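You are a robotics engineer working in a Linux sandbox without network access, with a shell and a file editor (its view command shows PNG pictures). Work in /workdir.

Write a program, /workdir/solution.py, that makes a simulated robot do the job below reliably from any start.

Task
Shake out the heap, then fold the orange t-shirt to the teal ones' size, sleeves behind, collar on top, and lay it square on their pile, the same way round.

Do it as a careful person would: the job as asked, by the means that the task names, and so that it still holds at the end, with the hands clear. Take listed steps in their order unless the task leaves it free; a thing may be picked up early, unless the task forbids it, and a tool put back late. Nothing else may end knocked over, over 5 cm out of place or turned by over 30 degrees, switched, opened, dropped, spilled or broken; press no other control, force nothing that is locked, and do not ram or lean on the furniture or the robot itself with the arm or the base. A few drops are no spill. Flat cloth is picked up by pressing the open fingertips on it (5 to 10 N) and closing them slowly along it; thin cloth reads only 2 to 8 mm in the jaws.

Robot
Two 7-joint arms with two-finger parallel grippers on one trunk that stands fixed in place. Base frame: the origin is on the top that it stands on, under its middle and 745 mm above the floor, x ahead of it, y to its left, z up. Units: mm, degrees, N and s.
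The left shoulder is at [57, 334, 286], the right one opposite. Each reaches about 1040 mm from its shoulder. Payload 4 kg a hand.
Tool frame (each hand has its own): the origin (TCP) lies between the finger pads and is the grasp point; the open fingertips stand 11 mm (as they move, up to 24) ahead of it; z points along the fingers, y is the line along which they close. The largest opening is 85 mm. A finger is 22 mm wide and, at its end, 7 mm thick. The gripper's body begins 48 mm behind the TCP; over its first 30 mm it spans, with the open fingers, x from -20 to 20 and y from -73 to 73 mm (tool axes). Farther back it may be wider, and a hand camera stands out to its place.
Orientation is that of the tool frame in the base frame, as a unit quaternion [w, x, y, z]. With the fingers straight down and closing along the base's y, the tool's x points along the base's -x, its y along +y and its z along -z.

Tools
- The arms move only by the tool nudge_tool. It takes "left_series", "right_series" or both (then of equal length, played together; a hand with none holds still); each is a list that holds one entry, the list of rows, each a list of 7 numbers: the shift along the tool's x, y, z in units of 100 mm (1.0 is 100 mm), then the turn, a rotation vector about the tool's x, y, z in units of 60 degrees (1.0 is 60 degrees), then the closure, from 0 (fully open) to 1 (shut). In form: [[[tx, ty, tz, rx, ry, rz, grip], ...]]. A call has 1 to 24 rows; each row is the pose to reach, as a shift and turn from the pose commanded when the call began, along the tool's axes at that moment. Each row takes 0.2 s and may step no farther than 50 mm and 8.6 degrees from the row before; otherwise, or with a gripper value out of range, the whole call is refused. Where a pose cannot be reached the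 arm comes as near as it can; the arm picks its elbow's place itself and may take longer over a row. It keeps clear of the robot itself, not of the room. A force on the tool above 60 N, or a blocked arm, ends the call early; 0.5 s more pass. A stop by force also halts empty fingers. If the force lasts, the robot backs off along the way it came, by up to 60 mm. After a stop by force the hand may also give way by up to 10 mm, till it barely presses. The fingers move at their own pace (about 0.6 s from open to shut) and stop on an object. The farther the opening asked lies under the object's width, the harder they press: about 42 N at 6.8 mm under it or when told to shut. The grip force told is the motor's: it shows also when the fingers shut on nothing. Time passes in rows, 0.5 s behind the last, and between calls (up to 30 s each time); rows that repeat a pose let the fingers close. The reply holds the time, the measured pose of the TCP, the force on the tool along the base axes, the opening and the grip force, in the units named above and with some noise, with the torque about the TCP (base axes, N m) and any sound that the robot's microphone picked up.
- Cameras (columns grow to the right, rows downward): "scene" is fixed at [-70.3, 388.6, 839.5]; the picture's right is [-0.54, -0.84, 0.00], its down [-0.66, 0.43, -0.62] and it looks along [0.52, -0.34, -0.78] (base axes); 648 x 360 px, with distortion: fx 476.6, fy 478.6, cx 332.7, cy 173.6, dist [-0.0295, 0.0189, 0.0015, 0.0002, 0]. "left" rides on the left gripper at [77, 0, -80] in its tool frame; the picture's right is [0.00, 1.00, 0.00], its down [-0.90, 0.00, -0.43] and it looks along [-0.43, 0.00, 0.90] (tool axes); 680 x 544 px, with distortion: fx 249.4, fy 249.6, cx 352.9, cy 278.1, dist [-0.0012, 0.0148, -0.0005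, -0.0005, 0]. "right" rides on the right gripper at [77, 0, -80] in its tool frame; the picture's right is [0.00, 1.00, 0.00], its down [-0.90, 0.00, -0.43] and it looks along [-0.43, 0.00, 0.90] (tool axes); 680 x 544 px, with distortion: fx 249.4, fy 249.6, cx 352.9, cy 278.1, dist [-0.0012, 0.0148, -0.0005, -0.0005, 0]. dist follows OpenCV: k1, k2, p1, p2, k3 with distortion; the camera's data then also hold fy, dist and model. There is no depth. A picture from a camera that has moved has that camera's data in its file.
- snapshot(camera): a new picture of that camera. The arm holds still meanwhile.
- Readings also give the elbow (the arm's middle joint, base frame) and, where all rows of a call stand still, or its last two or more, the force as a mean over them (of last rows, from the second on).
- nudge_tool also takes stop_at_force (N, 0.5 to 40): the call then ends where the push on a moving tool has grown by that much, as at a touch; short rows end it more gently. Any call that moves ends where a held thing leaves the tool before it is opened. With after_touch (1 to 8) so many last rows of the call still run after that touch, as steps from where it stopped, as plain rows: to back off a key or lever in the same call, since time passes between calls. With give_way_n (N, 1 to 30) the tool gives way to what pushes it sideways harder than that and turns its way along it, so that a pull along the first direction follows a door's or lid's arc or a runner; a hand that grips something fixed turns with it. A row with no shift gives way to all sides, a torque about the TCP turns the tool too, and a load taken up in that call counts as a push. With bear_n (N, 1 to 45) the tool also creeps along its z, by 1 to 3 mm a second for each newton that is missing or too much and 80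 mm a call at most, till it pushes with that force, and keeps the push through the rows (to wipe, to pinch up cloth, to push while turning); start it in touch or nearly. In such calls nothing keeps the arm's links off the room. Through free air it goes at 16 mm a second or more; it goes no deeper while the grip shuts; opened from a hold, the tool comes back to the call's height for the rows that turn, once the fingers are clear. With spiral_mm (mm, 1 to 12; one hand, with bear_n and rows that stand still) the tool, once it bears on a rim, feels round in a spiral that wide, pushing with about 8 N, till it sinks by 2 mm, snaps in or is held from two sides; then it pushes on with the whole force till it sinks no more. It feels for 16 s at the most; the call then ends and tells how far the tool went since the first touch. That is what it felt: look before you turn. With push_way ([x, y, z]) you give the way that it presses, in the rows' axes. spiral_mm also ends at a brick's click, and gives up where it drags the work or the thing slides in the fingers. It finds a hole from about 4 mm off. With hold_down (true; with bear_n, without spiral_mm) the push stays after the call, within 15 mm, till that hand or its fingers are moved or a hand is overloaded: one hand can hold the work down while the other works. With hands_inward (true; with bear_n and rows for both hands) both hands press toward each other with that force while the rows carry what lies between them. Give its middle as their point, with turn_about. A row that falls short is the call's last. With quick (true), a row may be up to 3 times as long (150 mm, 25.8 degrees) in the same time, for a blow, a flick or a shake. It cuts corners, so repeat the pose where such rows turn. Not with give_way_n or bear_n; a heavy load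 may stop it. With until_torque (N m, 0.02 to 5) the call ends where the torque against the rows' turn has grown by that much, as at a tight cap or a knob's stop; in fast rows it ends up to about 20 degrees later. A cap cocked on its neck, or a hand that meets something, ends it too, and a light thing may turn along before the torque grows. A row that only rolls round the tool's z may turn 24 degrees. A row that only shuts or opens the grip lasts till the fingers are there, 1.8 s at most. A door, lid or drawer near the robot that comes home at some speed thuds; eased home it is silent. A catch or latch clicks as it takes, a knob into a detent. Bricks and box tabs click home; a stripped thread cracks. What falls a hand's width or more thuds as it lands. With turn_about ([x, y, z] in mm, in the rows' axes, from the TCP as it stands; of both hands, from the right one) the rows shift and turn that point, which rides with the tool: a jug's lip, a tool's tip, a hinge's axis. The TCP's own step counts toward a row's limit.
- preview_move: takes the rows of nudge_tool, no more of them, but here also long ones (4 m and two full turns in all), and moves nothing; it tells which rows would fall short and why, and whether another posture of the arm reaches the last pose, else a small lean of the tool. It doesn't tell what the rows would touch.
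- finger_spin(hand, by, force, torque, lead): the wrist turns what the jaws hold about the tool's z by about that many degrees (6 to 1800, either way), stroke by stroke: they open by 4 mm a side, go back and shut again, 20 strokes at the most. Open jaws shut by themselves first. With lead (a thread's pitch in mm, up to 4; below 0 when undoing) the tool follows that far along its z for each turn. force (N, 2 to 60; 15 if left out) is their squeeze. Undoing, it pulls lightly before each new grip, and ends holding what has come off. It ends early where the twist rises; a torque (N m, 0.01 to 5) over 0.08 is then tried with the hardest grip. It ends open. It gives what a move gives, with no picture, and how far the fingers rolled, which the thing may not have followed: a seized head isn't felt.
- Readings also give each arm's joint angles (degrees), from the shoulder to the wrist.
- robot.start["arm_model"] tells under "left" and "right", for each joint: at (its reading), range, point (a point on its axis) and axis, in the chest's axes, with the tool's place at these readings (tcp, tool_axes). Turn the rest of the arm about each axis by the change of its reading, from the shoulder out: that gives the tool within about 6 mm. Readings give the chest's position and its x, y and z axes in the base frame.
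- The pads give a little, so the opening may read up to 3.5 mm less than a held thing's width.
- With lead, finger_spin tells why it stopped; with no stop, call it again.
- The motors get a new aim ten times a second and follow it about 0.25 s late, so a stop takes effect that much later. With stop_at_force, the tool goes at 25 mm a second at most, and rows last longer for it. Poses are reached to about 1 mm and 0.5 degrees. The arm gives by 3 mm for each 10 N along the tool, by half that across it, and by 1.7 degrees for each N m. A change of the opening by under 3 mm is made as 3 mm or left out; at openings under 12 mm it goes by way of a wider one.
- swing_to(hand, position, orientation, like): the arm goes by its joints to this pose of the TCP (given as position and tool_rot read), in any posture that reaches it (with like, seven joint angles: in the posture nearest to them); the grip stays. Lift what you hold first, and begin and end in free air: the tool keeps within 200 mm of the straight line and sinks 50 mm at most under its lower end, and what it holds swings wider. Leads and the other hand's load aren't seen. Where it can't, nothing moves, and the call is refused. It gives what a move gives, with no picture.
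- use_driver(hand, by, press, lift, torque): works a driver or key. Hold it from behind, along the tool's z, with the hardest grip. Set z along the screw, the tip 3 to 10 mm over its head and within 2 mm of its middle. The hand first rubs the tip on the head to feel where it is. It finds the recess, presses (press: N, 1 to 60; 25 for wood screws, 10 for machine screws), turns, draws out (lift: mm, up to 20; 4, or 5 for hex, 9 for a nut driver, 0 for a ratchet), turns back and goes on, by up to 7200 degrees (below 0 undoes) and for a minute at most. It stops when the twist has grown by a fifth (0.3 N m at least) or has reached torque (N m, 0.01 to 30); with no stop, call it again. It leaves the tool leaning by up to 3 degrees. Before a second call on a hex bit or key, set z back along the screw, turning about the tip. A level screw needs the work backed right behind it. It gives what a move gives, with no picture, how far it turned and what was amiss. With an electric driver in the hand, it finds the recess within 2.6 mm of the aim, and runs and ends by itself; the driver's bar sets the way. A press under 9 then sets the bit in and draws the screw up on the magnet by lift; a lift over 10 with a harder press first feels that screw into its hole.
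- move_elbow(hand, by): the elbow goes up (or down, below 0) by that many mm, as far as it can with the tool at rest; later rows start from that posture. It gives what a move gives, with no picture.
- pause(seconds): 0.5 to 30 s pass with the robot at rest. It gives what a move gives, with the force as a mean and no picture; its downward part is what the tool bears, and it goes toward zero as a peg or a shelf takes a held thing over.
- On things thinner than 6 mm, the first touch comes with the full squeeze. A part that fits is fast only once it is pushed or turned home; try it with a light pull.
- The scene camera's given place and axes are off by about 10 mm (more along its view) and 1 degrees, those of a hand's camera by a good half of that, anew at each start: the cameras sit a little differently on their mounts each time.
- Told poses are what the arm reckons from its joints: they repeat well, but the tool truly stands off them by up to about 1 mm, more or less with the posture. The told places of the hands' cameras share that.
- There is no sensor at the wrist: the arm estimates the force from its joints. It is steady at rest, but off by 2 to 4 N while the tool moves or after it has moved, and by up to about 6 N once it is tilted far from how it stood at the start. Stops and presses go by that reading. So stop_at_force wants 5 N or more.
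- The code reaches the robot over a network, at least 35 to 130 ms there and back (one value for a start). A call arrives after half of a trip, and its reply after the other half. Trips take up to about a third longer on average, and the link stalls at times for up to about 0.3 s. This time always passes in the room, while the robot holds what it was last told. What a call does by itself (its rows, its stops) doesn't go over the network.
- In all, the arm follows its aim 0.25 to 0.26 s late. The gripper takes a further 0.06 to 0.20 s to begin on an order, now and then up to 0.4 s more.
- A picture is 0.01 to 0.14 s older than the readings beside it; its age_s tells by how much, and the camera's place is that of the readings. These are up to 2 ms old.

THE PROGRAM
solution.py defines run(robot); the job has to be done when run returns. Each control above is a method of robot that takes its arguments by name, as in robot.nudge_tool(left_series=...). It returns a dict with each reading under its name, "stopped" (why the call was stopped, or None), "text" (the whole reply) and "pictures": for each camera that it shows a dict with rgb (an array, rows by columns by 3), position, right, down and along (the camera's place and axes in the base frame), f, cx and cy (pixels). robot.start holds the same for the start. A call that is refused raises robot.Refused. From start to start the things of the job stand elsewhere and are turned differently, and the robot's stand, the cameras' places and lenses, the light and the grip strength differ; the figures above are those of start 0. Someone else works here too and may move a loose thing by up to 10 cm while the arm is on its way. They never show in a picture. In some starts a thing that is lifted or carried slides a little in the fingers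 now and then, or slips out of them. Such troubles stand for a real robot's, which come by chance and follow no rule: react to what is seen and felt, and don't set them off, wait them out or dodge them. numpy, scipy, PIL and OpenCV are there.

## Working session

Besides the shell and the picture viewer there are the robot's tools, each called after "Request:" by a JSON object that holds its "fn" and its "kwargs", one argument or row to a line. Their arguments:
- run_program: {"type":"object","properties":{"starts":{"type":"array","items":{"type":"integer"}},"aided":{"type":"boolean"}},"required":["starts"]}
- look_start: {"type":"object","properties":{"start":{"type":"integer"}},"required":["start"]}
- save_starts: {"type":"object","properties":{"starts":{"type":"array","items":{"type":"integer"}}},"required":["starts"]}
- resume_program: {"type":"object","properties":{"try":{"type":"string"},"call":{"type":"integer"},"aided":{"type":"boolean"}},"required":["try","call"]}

Start 0 reads:
time: 0.0
left_position: [468.9, 274.5, 268.0]
left_tool_rot: [-0.001, -0.001, 1.0, 0.0]
left_wrist_force: [0.0, 0.0, 0.0]
left_wrist_torque: [0.0, 0.0, 0.0]
left_finger_gap: 85.1
left_gripper_force: 0.1
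left_joint angles: [-38.2, 36.2, -76.8, 92.9, 35.7, 79.9, 137.2]
left_elbow: [245.2, 489.1, 628.9]
right_position: [446.5, -109.4, 283.3]
right_tool_rot: [0.0, 0.0, 1.0, 0.0]
right_wrist_force: [0.0, 0.0, 0.0]
right_wrist_torque: [0.0, 0.0, 0.0]
right_finger_gap: 85.1
right_gripper_force: 0.1
right_joint angles: [6.8, 23.5, -33.7, 85.5, 13.2, 74.9, 138.2]
right_elbow: [224.0, -317.1, 673.2]
chest position: [-0.1, 0.2, 285.8]
chest axes: [[1.0, -0.0002, 0.0], [0.0002, 1.0, 0.0], [0.0, 0.0, 1.0]]
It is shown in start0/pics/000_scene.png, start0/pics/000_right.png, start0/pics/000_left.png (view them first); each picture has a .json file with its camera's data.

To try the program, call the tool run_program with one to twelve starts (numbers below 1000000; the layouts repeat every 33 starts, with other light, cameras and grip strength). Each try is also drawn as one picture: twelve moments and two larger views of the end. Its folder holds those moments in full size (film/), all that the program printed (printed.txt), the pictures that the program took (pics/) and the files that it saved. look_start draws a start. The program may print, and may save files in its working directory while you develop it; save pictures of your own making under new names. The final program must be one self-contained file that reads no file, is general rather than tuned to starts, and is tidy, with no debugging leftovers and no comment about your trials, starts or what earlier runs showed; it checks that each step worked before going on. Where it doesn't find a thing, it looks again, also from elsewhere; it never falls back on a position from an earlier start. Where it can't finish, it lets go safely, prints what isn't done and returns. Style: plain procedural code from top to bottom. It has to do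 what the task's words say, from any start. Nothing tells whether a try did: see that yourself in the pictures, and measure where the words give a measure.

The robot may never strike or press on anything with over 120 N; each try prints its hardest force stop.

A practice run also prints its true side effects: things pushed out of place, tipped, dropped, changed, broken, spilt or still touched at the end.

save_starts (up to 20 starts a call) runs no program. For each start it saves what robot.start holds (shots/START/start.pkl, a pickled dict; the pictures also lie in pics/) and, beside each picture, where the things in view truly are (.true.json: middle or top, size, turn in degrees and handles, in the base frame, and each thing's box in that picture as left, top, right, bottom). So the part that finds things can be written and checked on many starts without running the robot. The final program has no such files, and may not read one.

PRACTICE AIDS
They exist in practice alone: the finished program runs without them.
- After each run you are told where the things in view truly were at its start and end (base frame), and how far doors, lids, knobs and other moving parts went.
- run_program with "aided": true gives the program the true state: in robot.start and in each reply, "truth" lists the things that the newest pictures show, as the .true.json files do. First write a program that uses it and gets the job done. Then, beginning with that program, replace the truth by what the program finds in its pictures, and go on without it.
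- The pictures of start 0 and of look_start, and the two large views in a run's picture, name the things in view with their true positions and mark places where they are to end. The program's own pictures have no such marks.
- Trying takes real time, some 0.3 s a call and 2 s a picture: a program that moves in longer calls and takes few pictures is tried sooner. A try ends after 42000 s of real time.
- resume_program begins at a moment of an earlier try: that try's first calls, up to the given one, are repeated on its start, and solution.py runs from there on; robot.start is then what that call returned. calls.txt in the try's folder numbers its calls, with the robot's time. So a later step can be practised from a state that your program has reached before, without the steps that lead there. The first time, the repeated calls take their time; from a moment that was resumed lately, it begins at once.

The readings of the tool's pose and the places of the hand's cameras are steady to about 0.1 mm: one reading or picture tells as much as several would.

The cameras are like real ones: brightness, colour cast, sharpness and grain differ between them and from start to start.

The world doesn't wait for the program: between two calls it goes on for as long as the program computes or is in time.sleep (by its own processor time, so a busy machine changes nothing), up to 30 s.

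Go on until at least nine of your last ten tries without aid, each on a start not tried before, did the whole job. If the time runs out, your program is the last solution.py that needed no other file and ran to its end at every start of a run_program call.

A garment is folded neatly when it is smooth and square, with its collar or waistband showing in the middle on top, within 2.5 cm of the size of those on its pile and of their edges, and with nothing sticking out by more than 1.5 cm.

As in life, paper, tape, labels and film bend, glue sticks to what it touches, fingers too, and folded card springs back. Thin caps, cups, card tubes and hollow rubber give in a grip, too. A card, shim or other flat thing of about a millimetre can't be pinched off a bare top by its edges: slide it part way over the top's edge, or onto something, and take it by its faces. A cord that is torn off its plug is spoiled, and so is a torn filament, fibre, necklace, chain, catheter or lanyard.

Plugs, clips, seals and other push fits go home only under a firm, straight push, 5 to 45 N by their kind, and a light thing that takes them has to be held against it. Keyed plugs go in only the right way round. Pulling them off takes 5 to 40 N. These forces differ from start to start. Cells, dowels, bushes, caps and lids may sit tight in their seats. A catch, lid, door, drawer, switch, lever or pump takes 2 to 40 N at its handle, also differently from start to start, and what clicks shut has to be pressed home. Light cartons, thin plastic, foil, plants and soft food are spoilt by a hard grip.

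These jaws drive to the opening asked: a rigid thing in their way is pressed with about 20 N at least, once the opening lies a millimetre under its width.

```bash
cd /workdir; ls -laR . | head -50; cat start0/pics/*.json; nproc; free -g; python3 -c "import cv2, scipy, numpy; print(cv2.__version__, scipy.__version__, numpy.__version__)"; pip list 2>/dev/null
```

```text
.:
total 16
drwxr-xr-x  4 agent agent 4096 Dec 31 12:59 .
drwxr-xr-x 22 root  root  4096 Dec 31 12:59 ..
drwxr-xr-x  2 agent agent 4096 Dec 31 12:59 pics
drwxr-xr-x  3 agent agent 4096 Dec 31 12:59 start0

./pics:
total 8
drwxr-xr-x 2 agent agent 4096 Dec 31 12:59 .
drwxr-xr-x 4 agent agent 4096 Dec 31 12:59 ..

./start0:
total 12
drwxr-xr-x 3 agent agent 4096 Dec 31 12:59 .
drwxr-xr-x 4 agent agent 4096 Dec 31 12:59 ..
drwxr-xr-x 2 agent agent 4096 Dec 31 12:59 pics

./start0/pics:
total 1260
drwxr-xr-x 2 agent agent   4096 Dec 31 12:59 .
drwxr-xr-x 3 agent agent   4096 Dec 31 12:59 ..
-rw-r--r-- 1 agent agent    272 Jan  1  1970 000_left.json
-rw-r--r-- 1 agent agent 480289 Jan  1  1970 000_left.png
-rw-r--r-- 1 agent agent    274 Jan  1  1970 000_right.json
-rw-r--r-- 1 agent agent 476646 Jan  1  1970 000_right.png
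-rw-r--r-- 1 agent agent    274 Jan  1  1970 000_scene.json
-rw-r--r-- 1 agent agent 303404 Jan  1  1970 000_scene.png
{"position": [392.6, 274.4, 348.4], "right": [-0.0018, 1.0, 0.0008], "down": [0.9025, 0.0012, 0.4308], "along": [0.4308, 0.0016, -0.9025], "f": 249.4, "cx": 352.9, "cy": 278.1, "fy": 249.6, "dist": [-0.0012, 0.0148, -0.0005, -0.0005, 0], "model": "radial", "age_s": 0.031}{"position": [369.5, -110.1, 363.7], "right": [-0.0003, 1.0, 0.0011], "down": [0.9021, -0.0002, 0.4315], "along": [0.4315, 0.0011, -0.9021], "f": 249.4, "cx": 352.9, "cy": 278.1, "fy": 249.6, "dist": [-0.0012, 0.0148, -0.0005, -0.0005, 0], "model": "radial", "age_s": 0.029}{"position": [-70.3, 388.6, 839.5], "right": [-0.5437, -0.8393, 0.0], "down": [-0.6568, 0.4254, -0.6226], "along": [0.5225, -0.3385, -0.7826], "f": 476.6, "cx": 332.7, "cy": 173.6, "fy": 478.6, "dist": [-0.0295, 0.0189, 0.0015, 0.0002, 0], "model": "radial", "age_s": 0.036}2
               total        used        free      shared  buff/cache   available
Mem:               3           0           3           0           0           3
Swap:              0           0           0
4.12.0 1.16.1 2.3.5
```

View /workdir/start0/pics/000_scene.png

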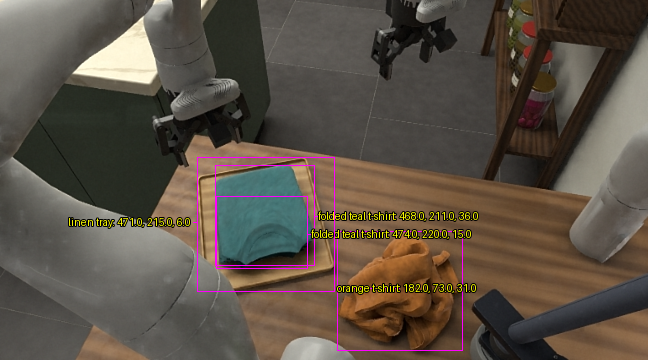

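View /workdir/start0/pics/000_right.png

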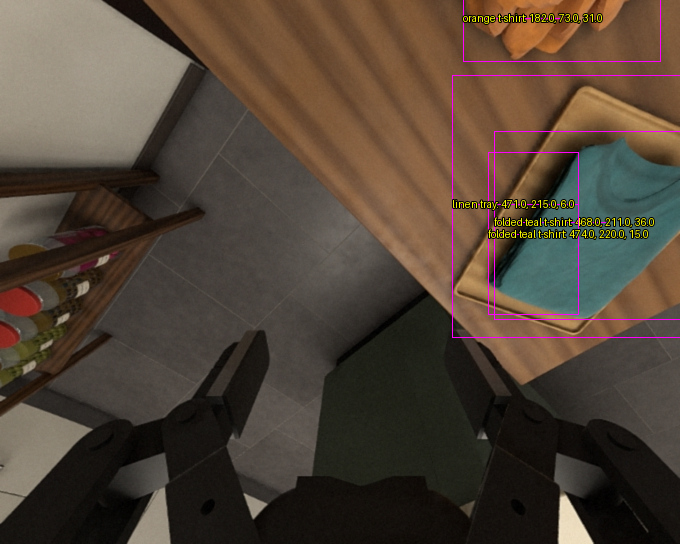

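View /workdir/start0/pics/000_left.png

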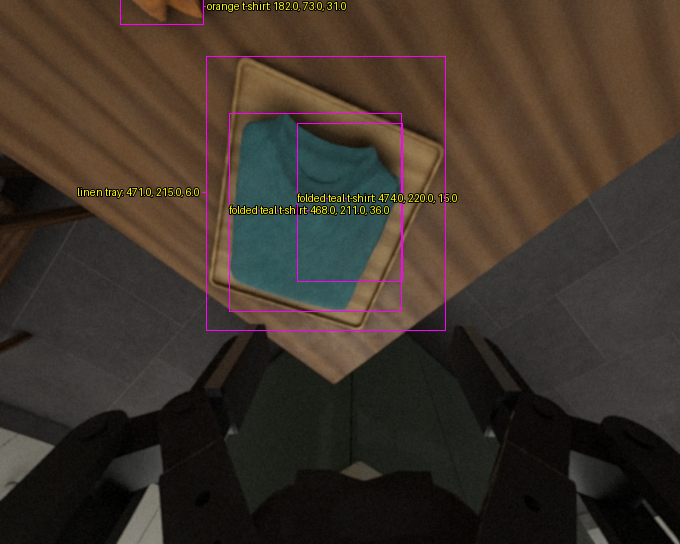

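Request:
{"fn": "save_starts", "kwargs": {
  "starts": [0,1,2,3,4,5,6,7,8,9,10,11,12,13,14,15,16,17,18,19]
}}

```text
shots/0: start.pkl, pics/000_scene.true.json, pics/000_right.true.json, pics/000_left.true.json
shots/1: start.pkl, pics/000_scene.true.json, pics/000_right.true.json, pics/000_left.true.json
shots/2: start.pkl, pics/000_scene.true.json, pics/000_right.true.json, pics/000_left.true.json
shots/3: start.pkl, pics/000_scene.true.json, pics/000_right.true.json, pics/000_left.true.json
shots/4: start.pkl, pics/000_scene.true.json, pics/000_right.true.json, pics/000_left.true.json
shots/5: start.pkl, pics/000_scene.true.json, pics/000_right.true.json, pics/000_left.true.json
shots/6: start.pkl, pics/000_scene.true.json, pics/000_right.true.json, pics/000_left.true.json
shots/7: start.pkl, pics/000_scene.true.json, pics/000_right.true.json, pics/000_left.true.json
shots/8: start.pkl, pics/000_scene.true.json, pics/000_right.true.json, pics/000_left.true.json
shots/9: start.pkl, pics/000_scene.true.json, pics/000_right.true.json, pics/000_left.true.json
shots/10: start.pkl, pics/000_scene.true.json, pics/000_right.true.json, pics/000_left.true.json
shots/11: start.pkl, pics/000_scene.true.json, pics/000_right.true.json, pics/000_left.true.json
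shots/12: start.pkl, pics/000_scene.true.json, pics/000_right.true.json, pics/000_left.true.json
shots/13: start.pkl, pics/000_scene.true.json, pics/000_right.true.json, pics/000_left.true.json
shots/14: start.pkl, pics/000_scene.true.json, pics/000_right.true.json, pics/000_left.true.json
shots/15: start.pkl, pics/000_scene.true.json, pics/000_right.true.json, pics/000_left.true.json
shots/16: start.pkl, pics/000_scene.true.json, pics/000_right.true.json, pics/000_left.true.json
shots/17: start.pkl, pics/000_scene.true.json, pics/000_right.true.json, pics/000_left.true.json
shots/18: start.pkl, pics/000_scene.true.json, pics/000_right.true.json, pics/000_left.true.json
shots/19: start.pkl, pics/000_scene.true.json, pics/000_right.true.json, pics/000_left.true.json
```

Request:
{"fn": "look_start", "kwargs": {
  "start": 1
}}

```text
time: 0.0
left_position: [483.1, 249.8, 295.6]
left_tool_rot: [0.001, -0.001, 1.0, 0.0]
left_wrist_force: [0.0, 0.0, 0.0]
left_wrist_torque: [0.0, 0.0, 0.0]
left_finger_gap: 85.2
left_gripper_force: 0.0
left_joint angles: [-23.3, 25.2, -51.2, 86.3, 19.9, 77.9, 150.6]
left_elbow: [217.1, 405.9, 669.0]
right_position: [491.1, -233.2, 317.5]
right_tool_rot: [0.001, 0.0, 1.0, 0.0]
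right_wrist_force: [0.0, 0.0, 0.0]
right_wrist_torque: [0.0, 0.0, 0.0]
right_finger_gap: 85.2
right_gripper_force: 0.1
right_joint angles: [-25.1, 30.1, -62.7, 80.9, 26.6, 84.7, 143.3]
right_elbow: [242.8, -425.1, 653.1]
chest position: [0.1, 0.0, 285.8]
chest axes: [[1.0, 0.0004, 0.0], [-0.0004, 1.0, 0.0], [0.0, 0.0, 1.0]]
pictures: runs/002_start1/pics/000_scene.png, runs/002_start1/pics/000_right.png, runs/002_start1/pics/000_left.png
```

Request:
{"fn": "save_starts", "kwargs": {
  "starts": [20,21,22,23,24,25,26,27,28,29,30,31,32,33,34]
}}

```text
shots/20: start.pkl, pics/000_scene.true.json, pics/000_right.true.json, pics/000_left.true.json
shots/21: start.pkl, pics/000_scene.true.json, pics/000_right.true.json, pics/000_left.true.json
shots/22: start.pkl, pics/000_scene.true.json, pics/000_right.true.json, pics/000_left.true.json
shots/23: start.pkl, pics/000_scene.true.json, pics/000_right.true.json, pics/000_left.true.json
shots/24: start.pkl, pics/000_scene.true.json, pics/000_right.true.json, pics/000_left.true.json
shots/25: start.pkl, pics/000_scene.true.json, pics/000_right.true.json, pics/000_left.true.json
shots/26: start.pkl, pics/000_scene.true.json, pics/000_right.true.json, pics/000_left.true.json
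shots/27: start.pkl, pics/000_scene.true.json, pics/000_right.true.json, pics/000_left.true.json
shots/28: start.pkl, pics/000_scene.true.json, pics/000_right.true.json, pics/000_left.true.json
shots/29: start.pkl, pics/000_scene.true.json, pics/000_right.true.json, pics/000_left.true.json
shots/30: start.pkl, pics/000_scene.true.json, pics/000_right.true.json, pics/000_left.true.json
shots/31: start.pkl, pics/000_scene.true.json, pics/000_right.true.json, pics/000_left.true.json
shots/32: start.pkl, pics/000_scene.true.json, pics/000_right.true.json, pics/000_left.true.json
shots/33: start.pkl, pics/000_scene.true.json, pics/000_right.true.json, pics/000_left.true.json
shots/34: start.pkl, pics/000_scene.true.json, pics/000_right.true.json, pics/000_left.true.json
```

```bash
cd /workdir; ls -R shots/0 runs; cat shots/0/pics/000_scene.true.json; echo; python3 -c "
import pickle
d=pickle.load(open('shots/0/start.pkl','rb'))
for k,v in d.items():
    if k=='pictures':
        for c,p in v.items(): print(c,{a:(b if a!='rgb' else b.shape) for a,b in p.items()})
    else: print(k,repr(v))
"
python3 -c "
import cv2,numpy as np
for k in range(2):
  ims=[cv2.imread(f'shots/{i}/pics/000_scene.png') for i in range(k*12,k*12+12)]
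  for i,im in enumerate(ims): cv2.putText(im,str(i+k*12),(5,25),0,0.8,(0,255,255),2)
  cv2.imwrite(f'pics/m{k}.png',np.vstack([np.hstack(ims[r*3:r*3+3]) for r in range(4)]))
"
```

```text
runs:
002_start1

runs/002_start1:
pics

runs/002_start1/pics:
000_left.json
000_left.png
000_right.json
000_right.png
000_scene.json
000_scene.png

shots/0:
pics
start.pkl

shots/0/pics:
000_left.json
000_left.png
000_left.true.json
000_right.json
000_right.png
000_right.true.json
000_scene.json
000_scene.png
000_scene.true.json
{"time_s": 0.0, "things": [{"name": "orange t-shirt", "centre": [182.0, 73.0, 31.0], "corners": [[80.0, 99.0, 5.0], [189.0, -52.0, 19.0], [257.0, 20.0, 74.0], [215.0, 196.0, 2.0]], "top_z": 100.0, "own_corners": [[212.0, 56.0, 8.0], [200.0, 80.0, 1.0], [209.0, 173.0, 1.0], [125.0, -13.0, 2.0]], "lies_open": 0.21, "neck": [141.0, 95.0, 2.0], "box": [337, 231, 462, 350]}, {"name": "folded teal t-shirt", "centre": [468.0, 211.0, 36.0], "size": [189.0, 229.0, 21.0], "yaw": 71.0, "tilt": 0, "foot_top_z": [26.0, 47.0], "box": [215, 165, 314, 265]}, {"name": "folded teal t-shirt", "centre": [474.0, 220.0, 15.0], "size": [189.0, 229.0, 21.0], "yaw": 69.0, "tilt": 0, "foot_top_z": [3.0, 27.0], "box": [216, 196, 307, 268]}, {"name": "linen tray", "centre": [471.0, 215.0, 6.0], "size": [250.0, 290.0, 12.0], "yaw": 70.0, "tilt": 0, "foot_top_z": [0.0, 12.0], "box": [197, 157, 334, 291]}]}
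stopped None
text 'time: 0.0\nleft_position: [468.9, 274.5, 268.0]\nleft_tool_rot: [-0.001, -0.001, 1.0, 0.0]\nleft_wrist_force: [0.0, 0.0, 0.0]\nleft_wrist_torque: [0.0, 0.0, 0.0]\nleft_finger_gap: 85.1\nleft_gripper_force: 0.1\nleft_joint angles: [-38.2, 36.2, -76.8, 92.9, 35.7, 79.9, 137.2]\nleft_elbow: [245.2, 489.1, 628.9]\nright_position: [446.5, -109.4, 283.3]\nright_tool_rot: [0.0, 0.0, 1.0, 0.0]\nright_wrist_force: [0.0, 0.0, 0.0]\nright_wrist_torque: [0.0, 0.0, 0.0]\nright_finger_gap: 85.1\nright_gripper_force: 0.1\nright_joint angles: [6.8, 23.5, -33.7, 85.5, 13.2, 74.9, 138.2]\nright_elbow: [224.0, -317.1, 673.2]\nchest position: [-0.1, 0.2, 285.8]\nchest axes: [[1.0, -0.0002, 0.0], [0.0002, 1.0, 0.0], [0.0, 0.0, 1.0]]'
time 0.0
left_position [468.9, 274.5, 268.0]
left_tool_rot [-0.001, -0.001, 1.0, 0.0]
left_wrist_force [0.0, 0.0, 0.0]
left_wrist_torque [0.0, 0.0, 0.0]
left_finger_gap 85.1
left_gripper_force 0.1
left_joint angles [-38.2, 36.2, -76.8, 92.9, 35.7, 79.9, 137.2]
left_elbow [245.2, 489.1, 628.9]
right_position [446.5, -109.4, 283.3]
right_tool_rot [0.0, 0.0, 1.0, 0.0]
right_wrist_force [0.0, 0.0, 0.0]
right_wrist_torque [0.0, 0.0, 0.0]
right_finger_gap 85.1
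right_gripper_force 0.1
right_joint angles [6.8, 23.5, -33.7, 85.5, 13.2, 74.9, 138.2]
right_elbow [224.0, -317.1, 673.2]
chest position [-0.1, 0.2, 285.8]
chest axes [[1.0, -0.0002, 0.0], [0.0002, 1.0, 0.0], [0.0, 0.0, 1.0]]
scene {'position': array([-70.3, 388.6, 839.5]), 'right': array([-0.5437, -0.8393,  0.    ]), 'down': array([-0.6568,  0.4254, -0.6226]), 'along': array([ 0.5225, -0.3385, -0.7826]), 'f': 476.6, 'cx': 332.7, 'cy': 173.6, 'fy': 478.6, 'dist': array([-0.0295,  0.0189,  0.0015,  0.0002,  0.    ]), 'model': 'radial', 'age_s': 0.036, 'rgb': (360, 648, 3)}
right {'position': array([ 369.5, -110.1,  363.7]), 'right': array([-3.0e-04,  1.0e+00,  1.1e-03]), 'down': array([ 9.021e-01, -2.000e-04,  4.315e-01]), 'along': array([ 0.4315,  0.0011, -0.9021]), 'f': 249.4, 'cx': 352.9, 'cy': 278.1, 'fy': 249.6, 'dist': array([-0.0012,  0.0148, -0.0005, -0.0005,  0.    ]), 'model': 'radial', 'age_s': 0.029, 'rgb': (544, 680, 3)}
left {'position': array([392.6, 274.4, 348.4]), 'right': array([-1.8e-03,  1.0e+00,  8.0e-04]), 'down': array([0.9025, 0.0012, 0.4308]), 'along': array([ 0.4308,  0.0016, -0.9025]), 'f': 249.4, 'cx': 352.9, 'cy': 278.1, 'fy': 249.6, 'dist': array([-0.0012,  0.0148, -0.0005, -0.0005,  0.    ]), 'model': 'radial', 'age_s': 0.031, 'rgb': (544, 680, 3)}
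arm_model {'left': {'at': [-38.23, 36.19, -76.75, 92.86, 35.69, 79.95, 137.25], 'range': [[-175.0, 175.0], [-126.0, 126.0], [-175.0, 175.0], [2.0, 145.0], [-175.0, 175.0], [-117.0, 117.0], [-175.0, 175.0]], 'point': [[60.0, 330.0, -128.3], [56.7, 334.2, 0.0], [150.3, 416.1, 169.8], [244.9, 488.7, 343.3], [392.6, 345.3, 310.4], [469.2, 274.5, 291.8], [468.9, 274.4, 124.4]], 'axis': [[0.0, 0.0, -1.0], [-0.6188, 0.7855, 0.0], [0.4638, 0.3654, 0.8071], [0.4753, 0.6662, -0.5747], [0.7236, -0.6676, -0.1754], [0.678, 0.735, -0.0005], [-0.001, 0.0002, -1.0]], 'slides': [False, False, False, False, False, False, False], 'tcp': [468.8, 274.4, -17.7], 'tool_axes': [[-1.0, -0.0011, 0.001], [-0.0011, 1.0, 0.0002], [-0.001, 0.0002, -1.0]]}, 'right': {'at': [6.78, 23.53, -33.75, 85.54, 13.24, 74.93, 138.2], 'range': [[-175.0, 175.0], [-126.0, 126.0], [-175.0, 175.0], [2.0, 145.0], [-175.0, 175.0], [-117.0, 117.0], [-175.0, 175.0]], 'point': [[60.0, -330.0, -128.3], [60.6, -335.3, 0.0], [144.8, -331.8, 192.9], [224.3, -317.0, 387.2], [370.6, -178.0, 334.5], [446.8, -109.7, 307.0], [446.6, -109.5, 139.6]], 'axis': [[0.0, 0.0, 1.0], [-0.118, 0.993, 0.0], [-0.3964, -0.0471, -0.9169], [-0.6039, 0.7656, 0.2218], [-0.7202, -0.6434, 0.2596], [-0.6661, 0.7459, 0.0007], [0.0002, -0.0007, 1.0]], 'slides': [False, False, False, False, False, False, False], 'tcp': [446.6, -109.3, -2.5], 'tool_axes': [[-1.0, 0.0006, 0.0002], [0.0006, 1.0, 0.0007], [-0.0002, 0.0007, -1.0]]}}
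```

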